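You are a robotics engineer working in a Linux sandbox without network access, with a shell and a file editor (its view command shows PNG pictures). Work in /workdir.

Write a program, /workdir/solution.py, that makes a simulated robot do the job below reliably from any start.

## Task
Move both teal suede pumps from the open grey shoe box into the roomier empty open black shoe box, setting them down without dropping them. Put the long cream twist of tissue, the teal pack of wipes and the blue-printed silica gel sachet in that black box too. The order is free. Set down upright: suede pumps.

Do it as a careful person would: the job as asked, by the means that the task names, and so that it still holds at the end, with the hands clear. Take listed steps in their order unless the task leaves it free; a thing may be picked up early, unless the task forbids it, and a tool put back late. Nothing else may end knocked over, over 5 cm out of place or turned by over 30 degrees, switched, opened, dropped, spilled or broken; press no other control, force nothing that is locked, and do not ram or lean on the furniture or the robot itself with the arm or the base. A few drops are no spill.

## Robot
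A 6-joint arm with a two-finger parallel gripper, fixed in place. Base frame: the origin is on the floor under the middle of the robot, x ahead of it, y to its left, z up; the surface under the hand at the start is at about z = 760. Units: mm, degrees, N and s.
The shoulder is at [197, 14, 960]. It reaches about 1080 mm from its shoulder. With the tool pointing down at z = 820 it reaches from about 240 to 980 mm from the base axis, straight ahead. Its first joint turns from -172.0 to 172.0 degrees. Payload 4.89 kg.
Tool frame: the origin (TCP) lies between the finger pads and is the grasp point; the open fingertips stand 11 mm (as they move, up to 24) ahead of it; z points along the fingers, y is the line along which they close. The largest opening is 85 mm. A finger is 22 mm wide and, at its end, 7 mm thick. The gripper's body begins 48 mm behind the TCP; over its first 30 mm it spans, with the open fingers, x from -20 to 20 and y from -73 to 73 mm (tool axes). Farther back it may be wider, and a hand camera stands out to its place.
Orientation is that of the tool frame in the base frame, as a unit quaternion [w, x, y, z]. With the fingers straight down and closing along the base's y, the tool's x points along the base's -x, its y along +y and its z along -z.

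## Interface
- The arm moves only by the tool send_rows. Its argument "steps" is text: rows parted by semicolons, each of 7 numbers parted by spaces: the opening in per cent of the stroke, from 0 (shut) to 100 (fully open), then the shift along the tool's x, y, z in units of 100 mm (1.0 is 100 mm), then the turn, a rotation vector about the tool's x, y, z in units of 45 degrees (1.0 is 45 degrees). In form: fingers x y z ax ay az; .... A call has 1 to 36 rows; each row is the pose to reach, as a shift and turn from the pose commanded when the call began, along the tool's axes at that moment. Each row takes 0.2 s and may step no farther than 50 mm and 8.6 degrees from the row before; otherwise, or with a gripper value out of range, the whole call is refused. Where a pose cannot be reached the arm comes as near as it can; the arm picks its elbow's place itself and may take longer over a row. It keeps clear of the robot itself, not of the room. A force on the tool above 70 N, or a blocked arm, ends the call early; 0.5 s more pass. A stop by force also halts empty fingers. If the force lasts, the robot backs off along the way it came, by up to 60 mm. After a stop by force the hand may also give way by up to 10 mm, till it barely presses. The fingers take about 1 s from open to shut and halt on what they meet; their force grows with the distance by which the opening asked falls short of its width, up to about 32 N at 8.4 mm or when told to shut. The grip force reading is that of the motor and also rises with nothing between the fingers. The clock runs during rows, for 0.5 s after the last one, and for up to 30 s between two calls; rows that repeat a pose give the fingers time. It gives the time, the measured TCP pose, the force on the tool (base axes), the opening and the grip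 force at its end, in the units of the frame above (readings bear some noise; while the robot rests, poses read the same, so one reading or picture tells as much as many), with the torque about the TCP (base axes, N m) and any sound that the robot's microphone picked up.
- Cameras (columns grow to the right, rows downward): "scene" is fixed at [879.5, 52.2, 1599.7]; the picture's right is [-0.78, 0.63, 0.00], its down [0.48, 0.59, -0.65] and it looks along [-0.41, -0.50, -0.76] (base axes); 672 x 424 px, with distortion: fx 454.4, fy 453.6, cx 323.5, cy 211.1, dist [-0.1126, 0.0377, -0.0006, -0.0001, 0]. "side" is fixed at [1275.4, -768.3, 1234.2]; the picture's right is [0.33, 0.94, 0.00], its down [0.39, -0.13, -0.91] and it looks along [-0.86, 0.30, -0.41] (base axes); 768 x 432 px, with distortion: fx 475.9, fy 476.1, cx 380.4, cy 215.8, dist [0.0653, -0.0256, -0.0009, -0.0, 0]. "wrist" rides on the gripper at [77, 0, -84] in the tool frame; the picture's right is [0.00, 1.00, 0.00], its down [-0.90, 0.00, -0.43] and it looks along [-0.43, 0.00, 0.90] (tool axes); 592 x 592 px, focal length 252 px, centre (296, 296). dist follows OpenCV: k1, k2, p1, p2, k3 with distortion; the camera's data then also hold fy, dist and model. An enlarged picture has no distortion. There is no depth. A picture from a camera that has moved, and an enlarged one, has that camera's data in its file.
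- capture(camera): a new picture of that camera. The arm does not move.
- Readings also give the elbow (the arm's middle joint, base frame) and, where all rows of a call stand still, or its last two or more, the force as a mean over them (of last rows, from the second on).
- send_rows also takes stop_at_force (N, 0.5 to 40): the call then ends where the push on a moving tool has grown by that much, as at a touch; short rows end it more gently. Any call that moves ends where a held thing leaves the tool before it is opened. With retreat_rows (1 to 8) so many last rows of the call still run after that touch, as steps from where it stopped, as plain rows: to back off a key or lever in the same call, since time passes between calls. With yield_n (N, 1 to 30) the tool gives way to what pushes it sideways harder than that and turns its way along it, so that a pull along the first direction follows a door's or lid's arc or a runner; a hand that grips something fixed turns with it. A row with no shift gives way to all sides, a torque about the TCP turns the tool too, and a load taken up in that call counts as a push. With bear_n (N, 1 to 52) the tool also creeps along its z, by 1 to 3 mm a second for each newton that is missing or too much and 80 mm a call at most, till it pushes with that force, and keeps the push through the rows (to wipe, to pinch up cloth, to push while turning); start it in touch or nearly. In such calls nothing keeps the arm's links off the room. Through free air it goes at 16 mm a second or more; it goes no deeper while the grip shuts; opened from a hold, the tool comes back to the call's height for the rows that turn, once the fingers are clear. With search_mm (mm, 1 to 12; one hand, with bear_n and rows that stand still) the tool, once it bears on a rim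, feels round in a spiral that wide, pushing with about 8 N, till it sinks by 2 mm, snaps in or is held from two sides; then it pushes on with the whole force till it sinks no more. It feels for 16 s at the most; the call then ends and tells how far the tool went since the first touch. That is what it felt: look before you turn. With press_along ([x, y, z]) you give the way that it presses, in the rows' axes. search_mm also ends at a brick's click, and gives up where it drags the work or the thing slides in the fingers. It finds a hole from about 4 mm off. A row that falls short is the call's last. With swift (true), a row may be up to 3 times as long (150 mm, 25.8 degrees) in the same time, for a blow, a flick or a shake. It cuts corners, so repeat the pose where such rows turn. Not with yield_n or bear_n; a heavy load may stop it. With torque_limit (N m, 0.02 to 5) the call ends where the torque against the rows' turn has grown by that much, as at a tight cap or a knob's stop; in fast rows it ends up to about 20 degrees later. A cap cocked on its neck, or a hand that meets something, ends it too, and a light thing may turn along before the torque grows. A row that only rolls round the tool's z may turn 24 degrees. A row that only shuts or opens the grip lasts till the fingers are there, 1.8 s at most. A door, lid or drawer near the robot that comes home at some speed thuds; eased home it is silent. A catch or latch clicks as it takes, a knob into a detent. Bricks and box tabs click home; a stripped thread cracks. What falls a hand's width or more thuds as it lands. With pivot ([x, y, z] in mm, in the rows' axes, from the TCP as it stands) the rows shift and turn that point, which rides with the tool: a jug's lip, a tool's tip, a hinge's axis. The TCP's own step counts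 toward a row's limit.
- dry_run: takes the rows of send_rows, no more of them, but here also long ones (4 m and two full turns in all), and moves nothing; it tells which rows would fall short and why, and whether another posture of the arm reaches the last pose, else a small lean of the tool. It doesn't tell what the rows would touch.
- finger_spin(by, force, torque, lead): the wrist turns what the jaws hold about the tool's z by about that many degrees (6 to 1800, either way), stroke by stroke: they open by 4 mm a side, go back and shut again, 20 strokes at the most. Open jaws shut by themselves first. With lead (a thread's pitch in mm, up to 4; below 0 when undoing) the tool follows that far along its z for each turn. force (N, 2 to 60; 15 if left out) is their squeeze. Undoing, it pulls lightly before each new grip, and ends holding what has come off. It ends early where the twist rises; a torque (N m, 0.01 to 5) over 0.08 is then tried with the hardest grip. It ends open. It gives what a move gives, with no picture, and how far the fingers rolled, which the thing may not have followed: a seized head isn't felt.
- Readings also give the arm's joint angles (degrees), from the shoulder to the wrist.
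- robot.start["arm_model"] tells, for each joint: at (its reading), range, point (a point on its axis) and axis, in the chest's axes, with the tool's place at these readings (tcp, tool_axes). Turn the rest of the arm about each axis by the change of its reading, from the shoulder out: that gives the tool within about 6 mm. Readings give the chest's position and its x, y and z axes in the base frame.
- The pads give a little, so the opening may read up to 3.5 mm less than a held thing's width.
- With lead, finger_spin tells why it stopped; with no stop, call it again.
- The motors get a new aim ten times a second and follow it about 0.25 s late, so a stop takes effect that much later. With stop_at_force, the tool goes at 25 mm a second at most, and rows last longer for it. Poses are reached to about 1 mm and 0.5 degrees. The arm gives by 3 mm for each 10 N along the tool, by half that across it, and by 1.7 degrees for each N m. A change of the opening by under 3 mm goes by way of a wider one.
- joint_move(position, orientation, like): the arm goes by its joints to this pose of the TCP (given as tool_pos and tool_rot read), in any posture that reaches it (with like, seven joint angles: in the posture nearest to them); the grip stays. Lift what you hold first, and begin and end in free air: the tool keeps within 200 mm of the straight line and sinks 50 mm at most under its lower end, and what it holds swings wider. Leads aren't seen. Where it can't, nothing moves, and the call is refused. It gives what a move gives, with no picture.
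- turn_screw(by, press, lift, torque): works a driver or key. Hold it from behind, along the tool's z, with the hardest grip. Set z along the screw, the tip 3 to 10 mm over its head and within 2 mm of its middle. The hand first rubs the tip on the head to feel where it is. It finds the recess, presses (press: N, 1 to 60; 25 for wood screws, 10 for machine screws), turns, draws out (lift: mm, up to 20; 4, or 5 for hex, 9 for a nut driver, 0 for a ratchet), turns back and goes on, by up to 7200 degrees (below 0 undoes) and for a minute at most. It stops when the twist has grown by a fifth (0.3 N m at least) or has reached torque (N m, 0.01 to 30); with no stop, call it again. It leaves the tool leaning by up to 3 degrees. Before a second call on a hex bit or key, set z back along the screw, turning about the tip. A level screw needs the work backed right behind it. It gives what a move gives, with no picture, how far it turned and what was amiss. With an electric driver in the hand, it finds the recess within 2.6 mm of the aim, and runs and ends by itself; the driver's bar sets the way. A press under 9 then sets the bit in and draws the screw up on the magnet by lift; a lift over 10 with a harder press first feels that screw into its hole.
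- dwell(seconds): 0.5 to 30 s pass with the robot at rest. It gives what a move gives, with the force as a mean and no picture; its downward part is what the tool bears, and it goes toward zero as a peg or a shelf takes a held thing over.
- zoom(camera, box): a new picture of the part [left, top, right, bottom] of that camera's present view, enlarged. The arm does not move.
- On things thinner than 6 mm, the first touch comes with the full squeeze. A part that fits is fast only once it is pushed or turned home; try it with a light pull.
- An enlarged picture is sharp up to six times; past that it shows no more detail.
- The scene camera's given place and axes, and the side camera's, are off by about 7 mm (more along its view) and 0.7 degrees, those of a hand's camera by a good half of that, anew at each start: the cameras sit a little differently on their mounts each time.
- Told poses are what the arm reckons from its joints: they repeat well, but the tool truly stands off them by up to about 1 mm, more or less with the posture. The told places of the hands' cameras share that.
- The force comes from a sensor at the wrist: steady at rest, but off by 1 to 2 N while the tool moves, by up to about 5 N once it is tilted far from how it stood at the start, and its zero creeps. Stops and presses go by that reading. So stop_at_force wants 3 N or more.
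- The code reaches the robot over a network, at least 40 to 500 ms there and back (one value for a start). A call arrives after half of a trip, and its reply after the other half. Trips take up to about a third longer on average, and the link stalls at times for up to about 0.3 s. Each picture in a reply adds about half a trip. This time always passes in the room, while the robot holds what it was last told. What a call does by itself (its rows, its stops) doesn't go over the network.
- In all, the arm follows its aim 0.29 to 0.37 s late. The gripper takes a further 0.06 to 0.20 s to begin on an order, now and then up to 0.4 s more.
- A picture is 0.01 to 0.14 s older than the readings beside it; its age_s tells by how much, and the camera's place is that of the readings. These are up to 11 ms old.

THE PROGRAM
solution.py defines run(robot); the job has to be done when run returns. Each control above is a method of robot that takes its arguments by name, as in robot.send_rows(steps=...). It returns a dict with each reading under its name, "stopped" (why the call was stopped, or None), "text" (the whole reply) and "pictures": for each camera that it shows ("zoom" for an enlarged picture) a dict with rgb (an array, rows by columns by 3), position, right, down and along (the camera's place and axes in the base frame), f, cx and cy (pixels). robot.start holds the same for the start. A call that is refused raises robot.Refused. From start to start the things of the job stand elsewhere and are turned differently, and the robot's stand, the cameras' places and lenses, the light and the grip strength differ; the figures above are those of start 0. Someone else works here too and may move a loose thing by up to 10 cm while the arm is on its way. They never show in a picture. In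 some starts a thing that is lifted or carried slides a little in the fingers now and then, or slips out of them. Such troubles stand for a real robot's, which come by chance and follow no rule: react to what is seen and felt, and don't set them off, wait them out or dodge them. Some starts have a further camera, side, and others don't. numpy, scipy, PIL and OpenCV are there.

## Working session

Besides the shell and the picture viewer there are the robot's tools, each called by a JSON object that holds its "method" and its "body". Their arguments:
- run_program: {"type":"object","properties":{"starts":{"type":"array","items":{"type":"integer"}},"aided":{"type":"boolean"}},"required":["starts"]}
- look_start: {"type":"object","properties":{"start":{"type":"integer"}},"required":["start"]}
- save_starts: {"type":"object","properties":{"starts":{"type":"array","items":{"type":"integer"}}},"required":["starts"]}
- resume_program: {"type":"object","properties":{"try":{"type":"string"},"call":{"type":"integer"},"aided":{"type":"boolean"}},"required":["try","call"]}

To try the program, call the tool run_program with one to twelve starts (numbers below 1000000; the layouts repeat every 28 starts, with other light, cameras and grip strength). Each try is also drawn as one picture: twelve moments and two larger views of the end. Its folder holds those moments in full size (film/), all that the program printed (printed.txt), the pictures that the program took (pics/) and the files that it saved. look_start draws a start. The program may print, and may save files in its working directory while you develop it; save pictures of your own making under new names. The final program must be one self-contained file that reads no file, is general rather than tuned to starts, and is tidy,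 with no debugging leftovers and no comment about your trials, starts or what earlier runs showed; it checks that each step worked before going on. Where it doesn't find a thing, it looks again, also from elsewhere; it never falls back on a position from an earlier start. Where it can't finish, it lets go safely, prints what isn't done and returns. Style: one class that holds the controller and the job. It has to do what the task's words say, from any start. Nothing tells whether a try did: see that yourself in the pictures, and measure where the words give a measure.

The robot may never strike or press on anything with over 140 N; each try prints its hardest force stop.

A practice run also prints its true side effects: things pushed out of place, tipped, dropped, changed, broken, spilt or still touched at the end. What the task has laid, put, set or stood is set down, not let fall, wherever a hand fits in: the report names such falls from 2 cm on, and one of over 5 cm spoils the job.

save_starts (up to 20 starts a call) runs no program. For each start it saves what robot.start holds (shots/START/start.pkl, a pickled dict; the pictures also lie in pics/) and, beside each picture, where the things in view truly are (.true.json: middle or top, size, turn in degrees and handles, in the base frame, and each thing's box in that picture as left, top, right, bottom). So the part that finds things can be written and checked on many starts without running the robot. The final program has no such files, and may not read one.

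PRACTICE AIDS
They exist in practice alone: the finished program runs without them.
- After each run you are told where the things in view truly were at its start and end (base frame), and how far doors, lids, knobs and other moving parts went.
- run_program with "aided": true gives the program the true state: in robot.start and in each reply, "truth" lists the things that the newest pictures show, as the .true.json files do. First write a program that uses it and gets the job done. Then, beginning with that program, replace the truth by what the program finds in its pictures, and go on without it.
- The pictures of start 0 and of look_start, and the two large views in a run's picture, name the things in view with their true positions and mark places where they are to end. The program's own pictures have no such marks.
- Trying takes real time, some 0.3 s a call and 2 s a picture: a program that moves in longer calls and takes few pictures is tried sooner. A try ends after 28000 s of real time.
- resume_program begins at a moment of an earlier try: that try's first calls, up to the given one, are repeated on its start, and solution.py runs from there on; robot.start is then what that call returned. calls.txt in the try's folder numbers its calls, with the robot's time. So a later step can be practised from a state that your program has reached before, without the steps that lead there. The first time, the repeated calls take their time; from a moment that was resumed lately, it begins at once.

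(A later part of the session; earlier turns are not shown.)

```bash
cd /workdir/dev && sed -n 1,460p core.py
```

```text
"""Pack two suede pumps, a tissue twist, a pack of wipes and a silica gel sachet into the black shoe box.

Poses are 4 x 4 matrices in the base frame (mm, degrees). A thing's own frame has its origin under
its middle, y along its length (toward a pump's toe) and z up. All seeing is done with the wrist camera.
"""
import itertools
from types import SimpleNamespace

import cv2
import numpy as np
from numpy.linalg import inv, norm
from scipy import ndimage
from scipy.optimize import least_squares, minimize
from scipy.spatial.transform import Rotation

X, Y, Z = np.eye(3)
BENCH, FLOOR, RIM = 760.0, 762.0, 857.0    # heights of the bench top and of a box's floor and rim
CLUTTER, STACKS = 900.0, 1130.0            # heights allowed for what stands behind and beside the boxes
OPEN = 85.0

# The sachet lies under an arch, the left pump overlaps the right one in the grey box,
# and the tissue and the wipes rest on the pumps.
ORDER = ('sachet', 'left', 'right', 'tissue', 'wipes')
BOXES = ('black', 'grey')
PUMPS = {'left': 1, 'right': -1}
TITLE = {'black': 'black box', 'grey': 'grey box', 'left': 'left pump', 'right': 'right pump',
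         'tissue': 'tissue twist', 'wipes': 'pack of wipes', 'sachet': 'silica gel sachet'}
SIZE = {'black': (183, 283, 97), 'grey': (134, 281, 97), 'left': (76, 251, 81), 'right': (76, 251, 81),
        'tissue': (33, 160, 34), 'wipes': (66, 94, 26), 'sachet': (34, 36, 4)}
GRIPPED = {'left': 7, 'right': 7, 'tissue': 32, 'wipes': 65, 'sachet': 35}

# The teal parts of the left pump, as pairs of points on the sole's edge and on the top line.
VAMP = np.array([[-20, 5, 12, -22, 10, 16], [-26, 23, 8, -26, 25, 16], [-31, 53, 5, -22, 43, 27],
                 [-19, 87, 8, -11, 50, 34], [0, 124, 9, 3, 52, 35], [23, 93, 7, 20, 51, 33],
                 [40, 60, 9, 33, 42, 32], [37, 27, 8, 36, 23, 18], [28, 5, 12, 29, 7, 16]], float).reshape(-1, 2, 3)
COUNTER = np.array([[22, -49, 33, 24, -53, 34], [25, -72, 41, 26, -71, 52], [28, -90, 40, 28, -92, 64],
                    [23, -108, 45, 24, -107, 75], [14, -119, 45, 15, -118, 77], [0, -123, 46, 0, -120, 82]],
                   float).reshape(-1, 2, 3)
COUNTER = np.vstack([COUNTER, COUNTER[-2::-1] * (-1, 1, 1)])

# Rounds of looking over the bench: reach, bearing, height, yaw and forward pitch of the hand.
TOURS = (((560, -62, 1160, -62, 0), (600, -18, 1160, -18, 0), (600, -35, 1100, 45, 0),
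          (560, -42, 1100, -130, 0), (720, -42, 1130, -42, 15)),
         ((640, -70, 1170, -110, 0), (700, -52, 1170, -52, 5), (540, -40, 1170, -40, 0),
          (700, -28, 1170, 10, 5), (660, -5, 1170, 35, 0)))


def turn(axis, degrees):
    T = np.eye(4)
    T[:3, :3] = Rotation.from_rotvec(np.multiply(axis, degrees), degrees=True).as_matrix()
    return T


def shift(x, y, z):
    T = np.eye(4)
    T[:3, 3] = x, y, z
    return T


def flat(x, y, z, yaw):
    return shift(x, y, z) @ turn(Z, yaw)


def apply(T, points):
    return np.asarray(points) @ T[:3, :3].T + T[:3, 3]


def yaw_of(T):
    return np.degrees(np.arctan2(T[1, 0], T[0, 0]))


def tilt_of(T):
    return np.degrees(np.arccos(np.clip(T[2, 2], -1, 1)))


def ramp(values, zero, one):
    return np.clip((values - zero) / (one - zero), 0, 1)


DOWN = turn(Y, 180)


class Trouble(Exception):
    """A step did not work out."""


class Packer:
    def __init__(self, robot):
        self.robot, self.reading, self.opening = robot, robot.start, OPEN
        self.at = {}               # where each box and thing was last seen or put
        self.packed = set()        # things seen lying in the black box
        self.held = self.hold = None   # the thing in the fingers, and its pose in the tool frame
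        self.mount = np.eye(4)     # correction of the wrist camera's told pose
        self.bay = None            # the free stretch of bench between the stacks
        model, chest = robot.start['arm_model'], np.array(robot.start['chest position'])
        P, A = np.array(model['point']) + chest, np.array(model['axis'])
        self.links = SimpleNamespace(
            pivot=P[0], tool=(model['tcp'] + chest - P[5]) @ A[6], wrist=abs((P[6] - P[5]) @ A[5]),
            side=(P[5] - P[0]) @ A[1], wrist_side=(P[5] - P[4]) @ A[1],
            upper=norm(np.cross(P[3] - P[1], A[1])), fore=norm(np.cross(P[4] - P[3], A[1])))

    # ---------------------------------------------------------------- the job

    def run(self):
        faults = {}
        try:
            self.survey()
            for name in ORDER:
                faults[name] = self.pack(name)
            self.inspect(faults)
        except (Trouble, self.robot.Refused) as trouble:
            self.let_go()
            faults.update({name: str(trouble) for name in ORDER if name not in self.packed})
        for name, fault in faults.items():
            if fault:
                print(f'Not done: {TITLE[name]} ({fault}).')
        if not any(faults.values()):
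            print('Done: all five things lie in the black box and the pumps stand upright.')

    def survey(self):
        views = self.tour(TOURS[0])
        self.calibrate([self.view(self.robot.start['pictures']['wrist'], self.robot.start)] + views)
        for again in (False, True):
            if again:
                views = self.tour(TOURS[1])
            self.bay = self.bay or self.chart(views)
            for name in BOXES:
                if name not in self.at:
                    self.spot(name, views)
            if self.bay and all(name in self.at for name in BOXES):
                break
        else:
            raise Trouble('the two open boxes were not found')
        for name in ORDER:
            if name not in PUMPS:
                self.spot(name, views)

    def pack(self, name):
        """Bring one thing into the black box. Returns None, or what went wrong last."""
        fault = 'it does not stay in the box'
        for tries_left in range(6, -1, -1):
            try:
                self.find(name)
                if self.is_home(name):
                    self.packed.add(name)
                    return None
                if tries_left and self.pick(name):
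                    self.place(name)
            except (Trouble, self.robot.Refused) as trouble:
                fault = str(trouble)
                self.let_go()
                if name not in self.at:
                    break
        return fault

    def inspect(self, faults):
        """A last look into the box; a thing that is no longer in place is packed again."""
        views = [self.look_at('black')]
        self.spot('black', views, near=self.at['black'])
        for name in ORDER[1:]:
            if name in self.packed and not (self.confirm(name, views) and self.is_home(name)):
                self.packed.discard(name)
                faults[name] = self.pack(name)

    def is_home(self, name):
        T = self.at[name]
        return self.within('black', T) and (name not in PUMPS or tilt_of(T) < 10)

    def within(self, box, T):
        return box in self.at and np.all(abs((inv(self.at[box]) @ T)[:2, 3]) < np.array(SIZE[box][:2]) / 2)

    def pick(self, name):
        """Grip and lift a thing. Returns False if it had to be drawn into the open first."""
        T, grasp = self.at[name], self.choose_grasp(name)
        if grasp is None:
            self.drag(name)
            return False
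        target = T @ grasp.pose
        self.travel(self.hover(target, T[2, 3]))
        self.grip(grasp.opening)
        if self.line(shift(0, 0, 45) @ target, 5, stop_at_force=6):
            raise Trouble('something stands in the way of the hand')
        if not self.confirm(name, [self.look()], slack=8):
            raise Trouble('it was moved')
        self.at[name] = T
        if self.line(shift(0, 0, 3 if name == 'sachet' else 0) @ target, 5, stop_at_force=5):
            if self.pose()[2, 3] > target[2, 3] + 6:
                raise Trouble('the fingers met something on the way down')
        if name == 'sachet':
            self.line(shift(0, 0, -9) @ target, 1, stop_at_force=3)
            growth = self.tip(GRIPPED[name]) - self.tip(grasp.opening)
            self.line(shift(0, 0, growth + 0.5) @ self.pose(), 5)
        self.grip(0)
        if not self.grips(name):
            self.grip(grasp.opening)
            raise Trouble('the fingers did not close on it')
        self.held, self.hold, self.origin = name, inv(grasp.pose), self.pose()
        if self.line(self.hover(target, T[2, 3]), 12):
            raise Trouble('it caught on something while being lifted')
        return True

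    def place(self, name):
        self.feel_hold(self.look() if name in PUMPS else None)
        for _ in range(4):
            rating, goal = self.choose_goal(name, self.hold)
            if rating < -3:
                raise Trouble('the hand cannot reach its place in the box')
            self.travel(self.hover(goal @ inv(self.hold), goal[2, 3]))
            view = self.look()
            if not self.confirm('black', [view], slack=9):
                self.find('black')
                continue
            if self.feel_hold(view):
                continue
            target = goal @ inv(self.hold)
            early = self.lower(target, FLOOR - goal[2, 3])
            if early < (8 if name in PUMPS else 15):
                if name == 'left' and goal[:3, 1] @ self.at['black'][:3, 1] < 0:
                    self.at['black'] = self.at['black'] @ turn(Z, 180)
                self.release(shift(0, 0, 0 if name in PUMPS else early) @ goal)
                return
            self.rise()
            self.find('black')
        raise Trouble('it does not go down into the box')

    def lower(self, target, depth=0):
        """Lower what is held till it rests on something. Returns how far above the target that was."""
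        if not self.line(shift(0, 0, 16) @ target, 5, stop_at_force=6):
            if not self.line(shift(0, 0, depth - 15) @ target, 1.5, stop_at_force=6 if self.held in PUMPS else 3):
                raise Trouble('nothing was felt under it')
        return self.pose()[2, 3] - target[2, 3]

    def release(self, place):
        name, self.held = self.held, None
        self.at[name] = place
        self.grip(min(OPEN, self.reading['grip_width'] + (16 if name in PUMPS else 10)))
        self.rise()

    def let_go(self):
        """End up with empty fingers above the boxes; what is held goes back to where it was taken from."""
        try:
            if self.held:
                self.rise()
                self.travel(self.hover(self.origin, self.at[self.held][2, 3]))
        except (Trouble, self.robot.Refused):
            pass
        try:
            if self.held:
                here = self.pose()
                self.lower(shift(0, 0, BENCH - (here @ self.hold)[2, 3]) @ here)
        except (Trouble, self.robot.Refused):
            pass
        try:
            if self.held:
                self.release(self.pose() @ self.hold)
            self.rise()
        except (Trouble, self.robot.Refused):
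            pass

    def drag(self, name):
        """Draw a small thing away from a wall with the shut fingertips, so that the open hand fits round it."""
        if name in PUMPS:
            raise Trouble('there is no room for the hand at its heel')
        top = self.at[name][:3, 3] + (0, 0, SIZE[name][2])
        blocks, depth = self.obstacles(skip=[name]), lambda p: apply(inv(self.bay.frame), p)[1]
        ways = [apply(turn(Z, a), 55 * X) for a in range(0, 360, 20)]
        way = max((w for w in ways if depth(top + w) > min(depth(top), -200)),
                  key=lambda w: self.gap(np.array([[*top + w * s, 0] for s in (0.5, 1)]), blocks).sum())
        hands = [shift(*top) @ turn(np.cross(Z, way) / 55, lean) @ turn(Z, yaw) @ DOWN @ shift(0, 0, -self.tip(0))
                 for lean in (0, 10, 20, 30) for yaw in range(0, 360, 15)]
        rate = lambda T: min(self.rate(shift(*way * s) @ T, 0, top[2], blocks) for s in (0, 1)) - tilt_of(T @ DOWN) / 10
        hand = max(hands, key=rate)
        if rate(hand) < -2:
            raise Trouble('there is no room for the hand round it')
        self.travel(self.hover(hand, top[2]))
        self.grip(0)
        self.line(shift(0, 0, 14) @ hand, 5, stop_at_force=5)
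        if not self.line(shift(0, 0, -12) @ hand, 1.5, stop_at_force=4) or self.pose()[2, 3] > hand[2, 3] + 8:
            raise Trouble('the fingertips did not land on it')
        self.line(shift(*way) @ self.pose(), 5, stop_at_force=20)
        self.at[name] = shift(*way) @ self.at[name]
        self.rise()

    # ---------------------------------------------------------------- planning

    def grasps(self, name):
        """Ways to hold a thing: a pump by one wall of its heel counter, the others across their width."""
        if name in PUMPS:
            for wall, lean, flip in itertools.product((-1, 1), (0, 10, 15, 20, 25, 30, -10), (90, 270)):
                tip = shift(25.5 * wall, -86 - lean / 6, 44 + 11 * np.sin(np.radians(abs(lean))))
                pose = tip @ turn(X, -lean) @ turn(Z, flip) @ DOWN @ shift(0, 0, -self.tip(GRIPPED[name]))
                yield SimpleNamespace(pose=pose, opening=26, cost=abs(lean) / 5 + 1.5 * (pose[1, 0] < 0))
            return
        thin = name == 'sachet'
        for yaw, lean, play in itertools.product(range(90, 450, 90 if thin else 180),
                                                 (0,) if thin else (0, 10, -10), (20, 13)):
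            tip = shift(0, 0, (0.5 if thin else 6) + 11 * np.sin(np.radians(abs(lean))))
            pose = tip @ turn(Z, yaw) @ turn(Y, lean) @ DOWN @ shift(0, 0, -self.tip(GRIPPED[name]))
            yield SimpleNamespace(pose=pose, opening=min(OPEN, GRIPPED[name] + play),
                                  cost=abs(lean) / 5 + (20 - play) / 3)

    def goals(self, name):
        """Places in the black box. Once the left pump is in, the box's y points toward that pump's toe."""
        box = self.at['black'] @ shift(0, 0, FLOOR - BENCH)
        frames = [box] if 'left' in self.packed else [box, box @ turn(Z, 180)]
        for B in frames:
            if name == 'left':
                yield B @ shift(32.5, 0, 0)
            elif name == 'right':
                yield B @ flat(-43.5, 0, 0, 180)
            elif name == 'sachet':
                yield from (B @ flat(x, y, 0, a) for x, y in ((33, -45), (-43, 45)) for a in range(0, 360, 90))
            elif name == 'wipes':
                yield from (B @ flat(-25, 0, 30 * ('right' in self.packed), a) for a in (90, 270))
            elif 'left' in self.packed:
                seat = self.at['left'] @ shift(0, -38, 30)
                yield from (seat @ turn(Y, -roll) @ turn(X, -15) @ turn(Z, a) for roll in (0, 8) for a in (0, 180))
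            else:
                yield from (B @ flat(25, 0, 0, a) for a in (0, 180))

    def choose_goal(self, name, hold):
        blocks = self.obstacles(skip=[name] if name in PUMPS else ORDER)
        return max(((self.rate(goal @ inv(hold), GRIPPED[name] + 10, goal[2, 3], blocks), goal)
                    for goal in self.goals(name)), key=lambda entry: entry[0])

    def choose_grasp(self, name):
        """The grasp with the most room both where the thing is taken and where it is put."""
        T, blocks, options = self.at[name], self.obstacles(skip=[name]), []
        for grasp in self.grasps(name):
            taking = self.rate(T @ grasp.pose, grasp.opening, T[2, 3], blocks)
            if taking > (0 if name in PUMPS else 2):
                putting = self.choose_goal(name, inv(grasp.pose))[0]
                options.append((min(taking, putting) + 0.3 * max(taking, putting) - grasp.cost, putting, grasp))
        if not options:
            return None
        _, putting, grasp = max(options, key=lambda entry: entry[0])
        if putting < -3:
            raise Trouble('the hand cannot reach its place in the box')
        return grasp

    def hover(self, T, bottom):
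        """The pose straight over T that brings a thing's underside well above the rims, as far as reach allows."""
        poses = [shift(0, 0, RIM + margin - bottom) @ T for margin in (45, 37, 29, 22)]
        return next((P for P in poses if self.reachable(P, 20)), poses[-1])

    def rate(self, T, opening, bottom, blocks):
        """Room (mm) on the way down to T, less a little for awkward postures."""
        top = self.hover(T, bottom)
        if not (self.reachable(T) and self.reachable(top)):
            return -1000
        room = min(self.clearance(shift(0, 0, h) @ T, opening, blocks) for h in np.linspace(0, top[2, 3] - T[2, 3], 7))
        return min(12, room) - max(0, 20 - self.arm(top).spare) / 4 - max(0, abs(self.arm(T).roll) - 90) / 40

    @staticmethod
    def tip(opening):
        """How far the fingertips stand ahead of the TCP."""
        return np.sqrt(57.5 ** 2 - (opening / 2 - 5.5) ** 2) - 33

    def hand(self, opening):
        """Spheres (x, y, z, radius) that cover the hand, in the tool frame; the fingers come first."""
        tip, half = self.tip(opening), opening / 2
        link = np.linspace((half + 25.5, tip - 47), (57.5 + opening / 14, -64 - opening / 3.6), 5)
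        spheres = []
        for side, edge in itertools.product((-1, 1), repeat=2):
            spheres += [(7.5 * edge, side * (half + 3.5), tip - 3.5, 3.5)]
            spheres += [(4 * edge, side * (half + 7), tip - back, 7) for back in (14, 26, 38)]
            spheres += [(9 * edge, side * y, z, 6.5) for y, z in link]
        spheres += [(-42, y, z, 14) for y in (-6, 6) for z in (-93, -110)]
        spheres += [(81, -10, -100, 18), (81, 10, -100, 18), (55, 0, -112, 10), (0, 0, -66, 21)]
        spheres += [(0, -24, -112, 16), (0, 24, -112, 16), (-24, 0, -112, 14), (24, 0, -112, 14)]
        spheres += [(0, 0, z, 41) for z in (-140, -175, -210, -245, -270)]
        return np.array(spheres, float)

    def load(self):
        """Spheres that cover what is held, in the tool frame."""
        if not self.held:
            return np.zeros((0, 4))
        a, b, c = np.array(SIZE[self.held]) / 2
        r = min(a, c, 20)
        centres = [(x * (1 - 0.8 * (self.held in PUMPS and y > 90)), y, r)
                   for x in (r - a, a - r) for y in np.linspace(r - b, b - r, 9)]
        return np.c_[apply(self.hold, centres), np.full(len(centres), r)]

    def arm(self, T):
        """The arm's posture for a tool pose: reach to spare, the last joint's angle, and spheres over its links."""
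        L = self.links
        centre = T[:3, 3] - L.tool * T[:3, 2] - L.pivot
        swing = np.arctan2(centre[1], centre[0]) - np.arcsin(min(1, L.side / np.hypot(*centre[:2])))
        out, side = np.array([np.cos(swing), np.sin(swing), 0]), np.array([-np.sin(swing), np.cos(swing), 0])
        link = np.cross(T[:3, 2], side)
        link /= norm(link)
        wrist = centre - L.wrist * link
        span = np.hypot(wrist @ out, wrist[2])
        bend = np.arccos(np.clip((span ** 2 + L.upper ** 2 - L.fore ** 2) / (2 * span * L.upper), -1, 1))
        rise = np.arctan2(wrist[2], wrist @ out) + bend
        end, elbow = wrist - L.wrist_side * side, L.upper * (np.cos(rise) * out + np.sin(rise) * Z)
        points = np.array([wrist, wrist + 25 * side, wrist - 60 * side, end - 18 * side, *np.linspace(end, elbow, 6)])
        return SimpleNamespace(spare=min(L.upper + L.fore - span, wrist @ out - 130),
                               roll=np.degrees(np.arctan2(link @ T[:3, 1], -link @ T[:3, 0])),
                               spheres=np.c_[points + L.pivot, np.full(len(points), 44)])

    def reachable(self, T, margin=6):
        posture = self.arm(T)
        return posture.spare > margin and abs(posture.roll) < 168

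    def obstacles(self, skip=()):
        """Blocks (pose, half sizes) to keep off: box walls, loose things, and all that lies outside the bay."""
        blocks, corners = [], []
        for name, T in self.at.items():
            a, b, c = np.array(SIZE[name]) / 2
            if name in BOXES:
                corners += [apply(T, (x, y, 0)) for x in (-a, a) for y in (-b, b)]
                blocks += [(T @ shift(s * (a - 2), 0, c), (2, b, c)) for s in (-1, 1)]
                blocks += [(T @ shift(0, s * (b - 2), c), (a, 2, c)) for s in (-1, 1)]
            elif name in PUMPS and name not in skip:
                blocks += [(T @ shift(0, -92, c), (28, 32, c)), (T @ shift(0, 30, 14), (30, 92, 14))]
            elif name not in skip and name != 'sachet':
                blocks.append((T @ shift(0, 0, c), (a, b, c)))
        if self.bay and corners:
            frame, corners = self.bay.frame, apply(inv(self.bay.frame), corners)
            low, high = min(self.bay.low, corners[:, 0].min()), max(self.bay.high, corners[:, 0].max())
            blocks.append((frame @ shift(0, corners[:, 1].max() + 500, 0), (1000, 500, CLUTTER - BENCH)))
            blocks += [(frame @ shift(u, 500 - 50, 0), (500, 500, STACKS - BENCH)) for u in (low - 500, high + 500)]
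        return blocks

    @staticmethod
    def gap(spheres, blocks):
        """Each sphere's distance from the nearest block."""
        if not blocks:
            return np.full(len(spheres), 1000.0)
        poses, halves = np.array([b[0] for b in blocks]), np.array([b[1] for b in blocks])
        q = abs((spheres[:, :3] - poses[:, None, :3, 3]) @ poses[:, :3, :3]) - halves[:, None]
        return (norm(np.maximum(q, 0), axis=2) + np.minimum(q.max(2), 0)).min(0) - spheres[:, 3]

    def clearance(self, T, opening, blocks, load=np.zeros((0, 4))):
        """Least room round the hand. The wrist rides high, so its nearness to the stacks only counts a little."""
        spheres = np.vstack([self.hand(opening), load])
        spheres[:, :3] = apply(T, spheres[:, :3])
        wrist = self.gap(self.arm(T).spheres, blocks).min()
        return min(self.gap(spheres, blocks).min(), max(wrist, 9 + wrist / 20))

    # ---------------------------------------------------------------- moving

    def pose(self, reading=None):
        reading = reading or self.reading
        T = shift(*reading['tool_pos'])
        T[:3, :3] = Rotation.from_quat(np.roll(reading['tool_rot'], -1)).as_matrix()
        return T

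    def send(self, poses, **options):
        """Run through the poses. Returns whether the arm was stopped; raises if the held thing is gone."""
        for first in range(0, len(poses), 36):
            steps = [inv(self.pose()) @ T for T in poses[first:first + 36]]
            rows = [(100 * self.opening / OPEN, *D[:3, 3] / 100,
                     *Rotation.from_matrix(D[:3, :3]).as_rotvec(degrees=True) / 45) for D in steps]
            text = ';'.join(' '.join(f'{value:.4f}' for value in row) for row in rows)
            self.reading = self.robot.send_rows(steps=text, **options)
            if self.held and self.reading['stopped'] and not options:
                self.reading = {**self.robot.dwell(seconds=1), 'stopped': self.reading['stopped']}
            if self.held and not self.grips(self.held):
```

```bash
cd /workdir/dev && sed -n 460,900p core.py
```

```text
            if self.held and not self.grips(self.held):
                name, self.held = self.held, None
                T = self.pose() @ self.hold
                self.at[name] = flat(*T[:2, 3], FLOOR, yaw_of(T))
                raise Trouble('it slipped out of the fingers')
            if self.reading['stopped']:
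                return True
        return False

    def grips(self, name):
        return abs(self.reading['grip_width'] - GRIPPED[name]) < (4 if name in PUMPS else 9)

    def grip(self, opening):
        self.opening = opening
        self.send([self.pose()])

    def line(self, T, pace, **options):
        """Go straight to T by at most `pace` mm a row. Returns whether the arm was stopped."""
        start = self.pose()
        D = inv(start) @ T
        spin = Rotation.from_matrix(D[:3, :3]).as_rotvec(degrees=True)
        count = int(np.ceil(max(norm(D[:3, 3]) / pace, norm(spin) / 6, 1)))
        return self.send([start @ shift(*D[:3, 3] * s) @ turn(spin, s) for s in np.arange(1, count + 1) / count],
                         **options)

    def rise(self):
        here = self.pose()
        spheres = np.vstack([self.hand(self.reading['grip_width']), self.load()])
        top = self.hover(here, (apply(here, spheres[:, :3])[:, 2] - spheres[:, 3]).min())
        if top[2, 3] > here[2, 3] + 3 and self.line(top, 12):
            raise Trouble('the hand caught on something while rising')

    def to_polar(self, T):
        """A tool pose as reach, bearing, height, yaw and lean (two parts), which blend without winding the wrist."""
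        axis = np.cross(-Z, T[:3, 2])
        lean = axis / max(norm(axis), 1e-9) * tilt_of(T @ DOWN)
        d = T[:3, 3] - self.links.pivot
        bearing = np.degrees(np.arctan2(d[1], d[0]))
        yaw = (yaw_of(turn(-lean, 1) @ T @ DOWN) - bearing + 190) % 360 + bearing - 190
        return np.array([np.hypot(*d[:2]), bearing, T[2, 3], yaw, *apply(turn(Z, -yaw), lean)[:2]])

    def from_polar(self, v):
        x, y, _ = self.links.pivot + apply(turn(Z, v[1]), v[0] * X)
        return flat(x, y, v[2], v[3]) @ turn([v[4], v[5], 0], 1) @ DOWN

    def route(self, stations):
        pace, spin = (28, 6) if self.held else (45, 8)
        path = []
        for a, b in zip(stations, stations[1:]):
            d = b - a
            length = norm([d[0], max(a[0], b[0]) * np.radians(d[1]), d[2]])
            rows = max(length / pace, (abs(d[3]) + np.hypot(d[4], d[5]) * (1 + abs(d[3]) / 180)) / spin)
            if rows > 0.02:
                speed = np.r_[0.5, np.ones(int(np.ceil(rows))), 0.5]
                path += [self.from_polar(a + d * s) for s in np.cumsum(speed) / speed.sum()]
        return path

    def travel(self, T):
        """Go to T directly if that is clear, else by way of the free air nearer to the robot and higher up."""
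        here, blocks, load = self.pose(), self.obstacles(skip=[self.held]), self.load()
        a, b = self.to_polar(here), self.to_polar(T)
        room = lambda P: self.clearance(P, max(self.opening, self.reading['grip_width']), blocks, load)
        best = None
        for height, reach in [(0, 2000)] + list(itertools.product((0, 1000, 1060, 1160), (800, 700, 600, 500))):
            via = [np.r_[min(v[0], reach), v[1], max(v[2], height), v[3:]] for v in (a, b)]
            path = self.route([a, *via, b])
            if not path:
                return
            if not all(self.reachable(P, 2) for P in path):
                continue
            rooms = np.array([room(P) for P in path])
            steps = np.arange(len(path))
            wanted = np.minimum(25, np.minimum(room(here) + steps, rooms[-1] + steps[::-1]) - 2)
            if best is None or (rooms - wanted).min() > best[0]:
                best = (rooms - wanted).min(), rooms.min(), path
            if best[0] >= 0:
                break
        if best is None or best[1] < min(0, room(here) - 2):
            raise Trouble('there is no free way for the arm')
        if self.send(best[2]) or norm(self.pose()[:3, 3] - T[:3, 3]) > 8:
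            raise Trouble('the arm did not get where it was sent')

    # ---------------------------------------------------------------- looking

    def tour(self, stations):
        views = []
        for reach, bearing, height, yaw, pitch in stations:
            self.travel(self.from_polar([reach, bearing, height, yaw, 0, -pitch]))
            views.append(self.look())
        return views

    def look_at(self, name, aside=0):
        """Look down on a box or thing with its length across the picture; `aside` shifts the camera along it."""
        T, blocks, now = self.at[name], self.obstacles(skip=[self.held]), self.to_polar(self.pose())
        point = apply(T, aside * Y)
        bearing = self.to_polar(shift(*point) @ DOWN)[1] - 8
        if not self.held:
            self.opening = OPEN
        options = []
        for yaw, lean, distance in itertools.product(range(0, 360, 30), range(0, 45, 5), (320, 380)):
            P = (flat(*point[:2], 810, bearing) @ turn(Y, -lean) @ turn(Z, yaw_of(T) + yaw - bearing) @ DOWN
                 @ shift(-77, 0, 84 - distance))
            if self.reachable(P, 12):
                skew = abs(np.sin(np.radians(yaw))) * (SIZE[name][1] > 200)
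                options.append((abs(self.to_polar(P)[3] - now[3]) / 25 + lean / 2 + 12 * skew + distance / 20, P))
        for _, P in sorted(options, key=lambda entry: entry[0]):
            if self.clearance(P, self.opening, blocks, self.load()) > 20:
                self.travel(P)
                return self.look()
        raise Trouble('there is no place to look from')

    def find(self, name):
        """Look for a box or thing where it was, then from either side of there, then all over the bench."""
        if name in PUMPS and name not in self.at:
            self.find('grey')
            self.at[name] = self.at['grey']
        for stations in (*TOURS[::-1], None):
            views = []
            for aside in (0, 70, -70) if name in self.at else ():
                box = next((box for box in BOXES if self.within(box, self.at[name])), None)
                views.append(self.look_at(box or name, aside))
                if box and box != name:
                    self.spot(box, views[-1:], near=self.at[box])
                if box == 'black' and name != box and self.confirm(name, views):
                    return
                if self.spot(name, views, near=self.at[name]):
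                    return
            self.at.pop(name, None)
            if stations:
                views = self.tour(stations)
                for other in dict.fromkeys((*BOXES, name)):
                    self.spot(other, views)
        raise Trouble('it was not found')

    def look(self):
        return self.view(self.robot.capture(camera='wrist')['pictures']['wrist'], self.reading)

    def view(self, picture, reading):
        """A picture with its camera, its colour maps, and masks of what the hand and its load leave in sight."""
        U, _, V = np.linalg.svd(np.array([picture['right'], picture['down'], picture['along']]).T)
        told = shift(*picture['position'])
        told[:3, :3] = U @ V
        f, cx, cy = picture['f'], picture['cx'], picture['cy']
        view = SimpleNamespace(rgb=picture['rgb'], pose=told @ self.mount, K=np.array([[f, 0, cx], [0, f, cy], [0, 0, 1]]))
        colour = cv2.GaussianBlur(view.rgb.astype(np.float32), (0, 0), 0.8) + 8
        red, green, _ = (colour / np.maximum(200, np.percentile(colour, 99.8, axis=(0, 1)))).T.swapaxes(1, 2)
        tint = np.log(colour[..., 1:].mean(2) / colour[..., 0])
        tint -= np.median(tint[abs(tint) < 0.2 + abs(tint).min()])
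        light = ramp(green, 0.5, 0.75) * ramp(tint, -0.2, -0.12)
        view.maps = {'edge': np.log(colour + 12), 'light': light, 'teal': ramp(tint, 0.08, 0.48) * (1 - light),
                     'blue': ramp(green, 0.45, 0.6) * ramp(tint, 0.03, 0.15) * ramp(red, 0.99, 0.94),
                     'pink': ramp(tint, -0.16, -0.24) * ramp(green, 0.25, 0.35)}
        mask = np.ones(tint.shape, np.uint8)
        mask[int(cy + 0.5 * f):] = 0
        masks = []
        for spheres in (self.hand(reading['grip_width'])[:36], self.load()):
            for centre, radius in zip(apply(inv(view.pose) @ self.pose(reading), spheres[:, :3]), spheres[:, 3]):
                if centre[2] > 15:
                    u, v, _ = view.K @ centre / centre[2]
                    cv2.circle(mask, (int(u), int(v)), int((radius + 5) * f / centre[2]), 0, -1)
            masks.append(mask.copy())
        view.past_fingers, view.clear = masks
        return view

    def calibrate(self, views):
        """Correct the camera's mount so that rays to the same spots meet, and meet on the bench where it is bare."""
        features = []
        for view in views:
            grey = cv2.createCLAHE(3, (4, 4)).apply(cv2.cvtColor(view.rgb, cv2.COLOR_RGB2GRAY))
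            sift = cv2.SIFT_create(contrastThreshold=0.015, enable_precise_upscale=True)
            points, marks = sift.detectAndCompute(grey, cv2.erode(view.clear, np.ones((15, 15))))
            rays = np.array([(*p.pt, 1) for p in points]) @ inv(view.K).T
            features.append((rays / norm(rays, axis=1, keepdims=True), marks))
        pairs = np.array([(i, j, *features[i][0][best.queryIdx], *features[j][0][best.trainIdx])
                          for i, j in itertools.combinations(range(len(views)), 2)
                          for best, second in cv2.BFMatcher().knnMatch(features[i][1], features[j][1], k=2)
                          if best.distance < 0.8 * second.distance])
        told = np.array([view.pose for view in views])

        def meet(x):
            A, B = (told @ shift(*x[:3]) @ turn(x[3:], 1))[pairs[:, :2].astype(int).T]
            a, b = (np.einsum('nij,nj->ni', C[:, :3, :3], rays) for C, rays in ((A, pairs[:, 2:5]), (B, pairs[:, 5:])))
            normal, base = np.cross(a, b), B[:, :3, 3] - A[:, :3, 3]
            sine = norm(normal, axis=1) + 1e-9
            along_a, along_b = ((np.cross(base, ray) * normal).sum(1) / sine ** 2 for ray in (b, a))
            miss = (normal * base).sum(1) / sine / (np.hypot(along_a, along_b) + 1e-9) * views[0].K[0, 0]
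            return miss, A[:, 2, 3] + a[:, 2] * along_a - BENCH, sine

        def residuals(x):
            miss, height, sine = meet(x)
            return np.r_[miss, 0.4 * (height * sine)[on_bench], x / (20, 20, 25, 2, 2, 2)]

        x = np.zeros(6)
        miss, height, sine = meet(x)
        pairs = pairs[(abs(miss) < 12) & (abs(height - 90) < 150) & (sine > 0.1)]
        on_bench = np.zeros(len(pairs), bool)
        for scale in (3, 1, 0.4, 0.4):
            x = least_squares(residuals, x, loss='cauchy', f_scale=scale).x
            miss, height, _ = meet(x)
            on_bench = (abs(miss) < 1) & (abs(height) < 8)
        if on_bench.sum() < 40:
            raise Trouble('the wrist camera could not be calibrated')
        self.mount = shift(*x[:3]) @ turn(x[3:], 1)
        for view in views:
            view.pose = view.pose @ self.mount

    def chart(self, views):
        """The bay: bare pink bench that begins at the mat's far edge (y = 0) and runs between the stacks (x)."""
        frame, half = self.whole_bench()
        bare = np.max([self.lay(view, view.maps['pink'] * view.clear, frame, half, 3) for view in views], axis=0)
        rows, columns = np.nonzero(cv2.morphologyEx(np.uint8(bare > 0.6), cv2.MORPH_OPEN, np.ones((6, 6))))
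        if len(rows) < 2000:
            return None
        points = apply(frame, np.c_[columns * 3 - half, rows * 3 - half, 0 * rows])
        options = []
        for yaw in np.arange(-180, 0, 0.5):
            u, v, _ = apply(turn(Z, -yaw), points).T
            edge = np.percentile(v, 0.3)
            if edge > 400:
                u = u[v < edge + 150]
                options.append(((v < edge + 9).sum(), SimpleNamespace(
                    frame=turn(Z, yaw) @ shift(0, edge, BENCH), low=u.min() + 5, high=u.max() - 5)))
        return max(options, key=lambda entry: entry[0])[1] if options else None

    def whole_bench(self):
        return shift(*self.from_polar([660, -41, BENCH, 0, 0, 0])[:3, 3]), 570

    # ---------------------------------------------------------------- recognising

    def spot(self, name, views, near=None):
        """Search near a place, or all over the bench, for a box or a thing; note it and say whether it was found."""
        frame, half = self.whole_bench() if near is None else (shift(*near[:2, 3], BENCH), 150 + SIZE[name][1] / 2)
        found = []
        for T in self.scan(name, views, frame @ shift(0, 0, (FLOOR - BENCH) * (name in PUMPS)), half):
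            score, T = self.fit_pump(name, views, T) if name in PUMPS else self.fit(name, views, T, strict=True)
            if score > (0.65 if name in PUMPS else 0.5 if name in BOXES else 0.45):
                if name in PUMPS or name in BOXES or self.in_the_open(T):
                    found.append((score, T))
        if found:
            self.note(name, max(found, key=lambda entry: entry[0])[1])
        return bool(found)

    def confirm(self, name, views, slack=20):
        """Whether a box or thing is seen within `slack` mm of where it is believed to be."""
        T = self.at[name]
        ends = np.outer((-1, 1), Y) * SIZE[name][1] / 3
        for kind, least in {'sachet': (('light', 0.4), ('blue', 0.25)),
                            'wipes': (('light', 0.4), ('blue', 0.22))}.get(name, (('light', 0.4),)):
            score, seen = self.fit_pump(name, views, T) if name in PUMPS else self.fit(name, views, T, False, kind)
            if score > least and norm(apply(seen, ends) - apply(T, ends), axis=1).max() < slack:
                if name in PUMPS:
                    self.at[name] = seen
                return True
        return False

    def note(self, name, T):
        """Take a new pose; a box keeps its sense of direction and takes along what is in it."""
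        if name in BOXES and name in self.at:
            old = self.at[name]
            T = T if T[:3, 1] @ old[:3, 1] > 0 else T @ turn(Z, 180)
            for thing in ORDER:
                if thing in self.at and thing != self.held and self.within(name, self.at[thing]):
                    self.at[thing] = T @ inv(old) @ self.at[thing]
        self.at[name] = T

    def in_the_open(self, T):
        return self.gap(np.array([[*T[:2, 3], BENCH + 50, 0]]), self.obstacles(skip=ORDER))[0] > 0 and not any(
            self.within(box, T) for box in BOXES)

    @staticmethod
    def lay(view, image, frame, half, step):
        """The image as it falls on a square of the frame's xy plane: rows along y, columns along x."""
        count = int(2 * half / step) + 1
        H = view.K @ (inv(view.pose) @ frame)[:3] @ [[step, 0, -half], [0, step, -half], [0, 0, 0], [0, 0, 1]]
        laid = cv2.warpPerspective(image, H, (count, count), flags=cv2.INTER_LINEAR | cv2.WARP_INVERSE_MAP)
        laid[np.add.outer(H[2, 1] * np.arange(count), H[2, 0] * np.arange(count)) + H[2, 2] < 20] = 0
        return laid

    def fuse(self, views, kind, frame, half, step):
        """Mean of one kind of map over the views, from -1 to 1. Edges are complex: twice their direction."""
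        total = count = 0
        for view in views:
            laid = self.lay(view, view.maps[kind], frame, half, step)
            seen = cv2.erode(self.lay(view, view.clear, frame, half, step), np.ones((3, 3))).astype(np.float32)
            if kind == 'edge':
                slope = (cv2.Sobel(laid, -1, 1, 0) + 1j * cv2.Sobel(laid, -1, 0, 1)) / (8 * step)
                laid = (slope ** 2).sum(2) / ((abs(slope) ** 2).sum(2) + 0.0005)
            else:
                laid = 2 * laid - 1
            total, count = total + laid * seen, count + seen
        return ndimage.gaussian_filter(total / np.maximum(count, 1 + (len(views) > 3)), 1.5 / step + 0.3), count > 0

    @staticmethod
    def pattern(name, kind='light'):
        """What a thing looks like from above: parts of (kind of map, height, points, +1 or -1)."""
        a, b, c = np.array(SIZE[name]) / 2
        if name in PUMPS:
            vamp = np.vstack([VAMP[2:7].mean(1), VAMP[2:7, 1], [(0, 108, 0)]]) * (PUMPS[name], 1, 1)
            insole = np.array([(x, y, 0) for x in (-8, 8) for y in range(-90, 20, 15)])
            return [('teal', 22, vamp, 1), ('teal', 60, COUNTER[2:9].reshape(-1, 3), 1), ('teal', 30, insole, -1)]
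        if name in BOXES:
            run = np.linspace(-0.94, 0.94, 48)
            return ([('edge', 2 * c, np.outer(run, b * Y) + side * (a - 2) * X, 1) for side in (-1, 1)]
                    + [('edge', 2 * c, np.outer(run, a * X) + side * (b - 2) * Y, -1) for side in (-1, 1)])
        P = np.array([(x, y, 0) for x in np.arange(-48.75, 50, 2.5) for y in np.arange(-98.75, 100, 2.5)])
        x, y, power = P[:, 0], P[:, 1], 12 if name == 'sachet' else 3
        inset = 4 if (name, kind) == ('sachet', 'blue') else 0
        inside = lambda grown: (abs(x) / (a + grown - inset)) ** power + (abs(y) / (b + grown - inset)) ** power < 1
        ring, flank = inside(9) & ~inside(1), abs(x) / a > abs(y) / b
        return ([(kind, c, P[inside(-1) & (x * i > 0) & (y * j > 0)], 1) for i in (-1, 1) for j in (-1, 1)]
                + [(kind, c, P[ring & part], -1) for s in (-1, 1) for part in (flank & (x * s > 0), ~flank & (y * s > 0))])

    def scan(self, name, views, frame, half, step=3, count=4):
        """The few places and turns at which a thing's pattern fits best."""
        parts, size = self.pattern(name), int(2 * half / step) + 1
        maps = {key: self.fuse(views, key[0], frame @ shift(0, 0, key[1]), half, step)[0] for key in {p[:2] for p in parts}}
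        kernels = []
        for _, _, points, sign in parts:
            cells = np.round(points[:, 1::-1] / step).astype(int)
            kernels.append(np.zeros(2 * abs(cells).max(0) + 1, np.float32))
            np.add.at(kernels[-1], tuple((cells + abs(cells).max(0)).T), sign / len(points))
        span = 360 if name in PUMPS else 90 if name == 'sachet' else 180
        peaks = []
        for yaw in np.arange(0, span, 1.5 if name in BOXES else 5 if SIZE[name][1] > 100 else 10):
            M = cv2.getRotationMatrix2D((half / step, half / step), yaw, 1)
            phase = np.exp(-2j * np.radians(yaw)) if name in BOXES else 1
            turned = {key: cv2.warpAffine(np.float32((m * phase).real), M, (size, size)) for key, m in maps.items()}
            scores = np.array([cv2.filter2D(turned[part[:2]], -1, kernel, borderType=cv2.BORDER_CONSTANT)
                               for part, kernel in zip(parts, kernels)])
            scores = scores.mean(0) + scores.min(0)
            for _ in range(count):
                _, score, _, (i, j) = cv2.minMaxLoc(scores)
                peaks.append((score, frame @ turn(Z, yaw) @ shift(i * step - half, j * step - half, 0)))
                cv2.circle(scores, (i, j), 40 // step, -2, -1)
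        best = []
        for _, T in sorted(peaks, key=lambda entry: -entry[0]):
            if all(norm(T[:2, 3] - U[:2, 3]) > 40 or name in PUMPS and T[:3, 1] @ U[:3, 1] < 0 for U in best):
                best.append(T)
            if len(best) == count:
                break
        return best

    @staticmethod
    def climb(score, T, free, about=np.eye(4)):
        """The nearby pose with the best score; `free` picks from shifts along and turns about x, y, z of `about`."""
        def moved(values):
            p = np.zeros(6)
            p[list(free)] = values
            return T @ about @ shift(*p[:3]) @ turn(p[3:] * (1, 2, 1), 0.5) @ inv(about)

        values = np.zeros(len(free))
        for size in (5, 2):
            simplex = values + np.vstack([np.zeros(len(free)), size * np.eye(len(free))])
            values = minimize(lambda v: -score(moved(v)), values, method='Nelder-Mead',
                              options={'initial_simplex': simplex, 'xatol': 0.2, 'fatol': np.inf}).x
        return moved(values)

    def fit(self, name, views, T, strict, kind='light'):
        """Settle a box's or small thing's pattern near T. A strict score needs every part of it to agree."""
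        parts = self.pattern(name, kind)
        half, step = (SIZE[name][1] / 2 + 55, 2) if name in BOXES else (SIZE[name][1] / 2 + 30, 1)
        frame = T @ shift(0, 0, parts[0][1])
        field, seen = self.fuse(views, parts[0][0], frame, half, step)
        read = lambda image, D, P: ndimage.map_coordinates(image, (apply(D, P)[:, 1::-1].T + half) / step, order=1)
        shown = [(P[read(np.float32(seen), np.eye(4), P) > 0.99], sign, len(P)) for _, _, P, sign in parts]
        shown = [(P, sign) for P, sign, whole in shown if len(P) > 0.2 * whole]
        if len(shown) < (len(parts) if strict else 1):
            return 0, T

        def values(D):
            phase = np.exp(-2j * np.radians(yaw_of(D))) if name in BOXES else 1
            return [sign * (read(field, D, P) * phase).real for P, sign in shown]

        D = self.climb(lambda D: np.concatenate(values(D)).sum(), np.eye(4), (0, 1, 5))
        means = np.array([v.mean() for v in values(D)])
        if not strict:
            signs = np.array([sign for _, sign in shown])
            groups = [means[signs == sign].mean() for sign in set(signs)]
            return min(groups) if name in BOXES else sum(groups) / 2, T @ D
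        if name not in BOXES:
            inside = np.vstack([P for _, _, P, sign in parts if sign > 0])
            blue = read(self.fuse(views, 'blue', frame, half, step)[0], D, inside).mean() / 2 + 0.5
            if name == 'tissue' and blue > 0.3 or name == 'wipes' and blue < 0.15:
                return 0, T
        return (means.mean() + means.min()) / 2, T @ D

    def overlap(self, name, views, T):
        """For a pump's vamp and counter drawn at T: the teal area that they cover and their own area (mm2)."""
        areas = np.zeros((2, 2))
        for k, view in itertools.product((0, 1), views):
            points = apply(inv(view.pose) @ T, (VAMP, COUNTER)[k] * (PUMPS[name], 1, 1)) @ view.K.T
            pixels, scale = points[..., :2] / np.maximum(points[..., 2:], 20), view.K[0, 0] / max(60, points[4, 1, 2])
            limit = np.array(view.clear.shape[::-1])
            low = np.clip(pixels.min((0, 1)).astype(int) - 6, 0, limit - 2)
            high = np.clip(pixels.max((0, 1)).astype(int) + 6, low + 2, limit)
            fine = np.round(np.clip((pixels - low) * 2 + 0.5, -4000, 4000) * 16).astype(np.int32)
            drawn = np.zeros((high - low)[::-1] * 2, np.uint8)
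            for a, b in zip(fine, fine[1:]):
                cv2.fillPoly(drawn, [np.array([a[0], a[1], b[1], b[0]])], 255, shift=4)
            cv2.polylines(drawn, [fine[:, 1].copy()], False, 255, max(1, round(7 * scale) - 1), shift=4)
            part = np.s_[low[1]:high[1], low[0]:high[0]]
            mask = view.past_fingers if name == self.held else view.clear
            drawn = cv2.resize(drawn, None, fx=0.5, fy=0.5, interpolation=cv2.INTER_AREA) * mask[part] / (255 * scale ** 2)
            areas[k] += (drawn * view.maps['teal'][part]).sum(), drawn.sum()
        return areas / len(views)

    def fit_pump(self, name, views, T, free=(0, 1, 5), about=shift(0, 0, 35)):
        """Settle a pump near T. The score is the teal share of its worse part, or 0 if the other pump fits better."""
        fits = {}
        for side in [name] if name == self.held else PUMPS:
            gain = lambda U: self.overlap(side, views, U) @ (1, -0.45) @ (1, 1.5)
            pose = self.climb(gain, T, free, about)
            fits[side] = gain(pose), pose
        T = fits[name][1]
        teal, area = self.overlap(name, views, T).T
        if max(fits, key=lambda side: fits[side][0]) != name:
            return 0, T
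        return (teal / np.maximum(area, 200)).min(), T

    def feel_hold(self, view):
        """Follow a pump that has slid or turned between the pads. Returns whether it has."""
        if self.held not in PUMPS:
            return False
        tool = self.pose()
        score, T = self.fit_pump(self.held, [view], tool @ self.hold, (1, 2, 3), inv(self.hold) @ turn(Z, 90))
        ends = np.outer((-100, 120), Y)
        if score < 0.5 or norm(apply(T, ends) - apply(tool @ self.hold, ends), axis=1).max() < 25:
            return False
        self.hold = inv(tool) @ T
        return True


def run(robot):
    Packer(robot).run()
```

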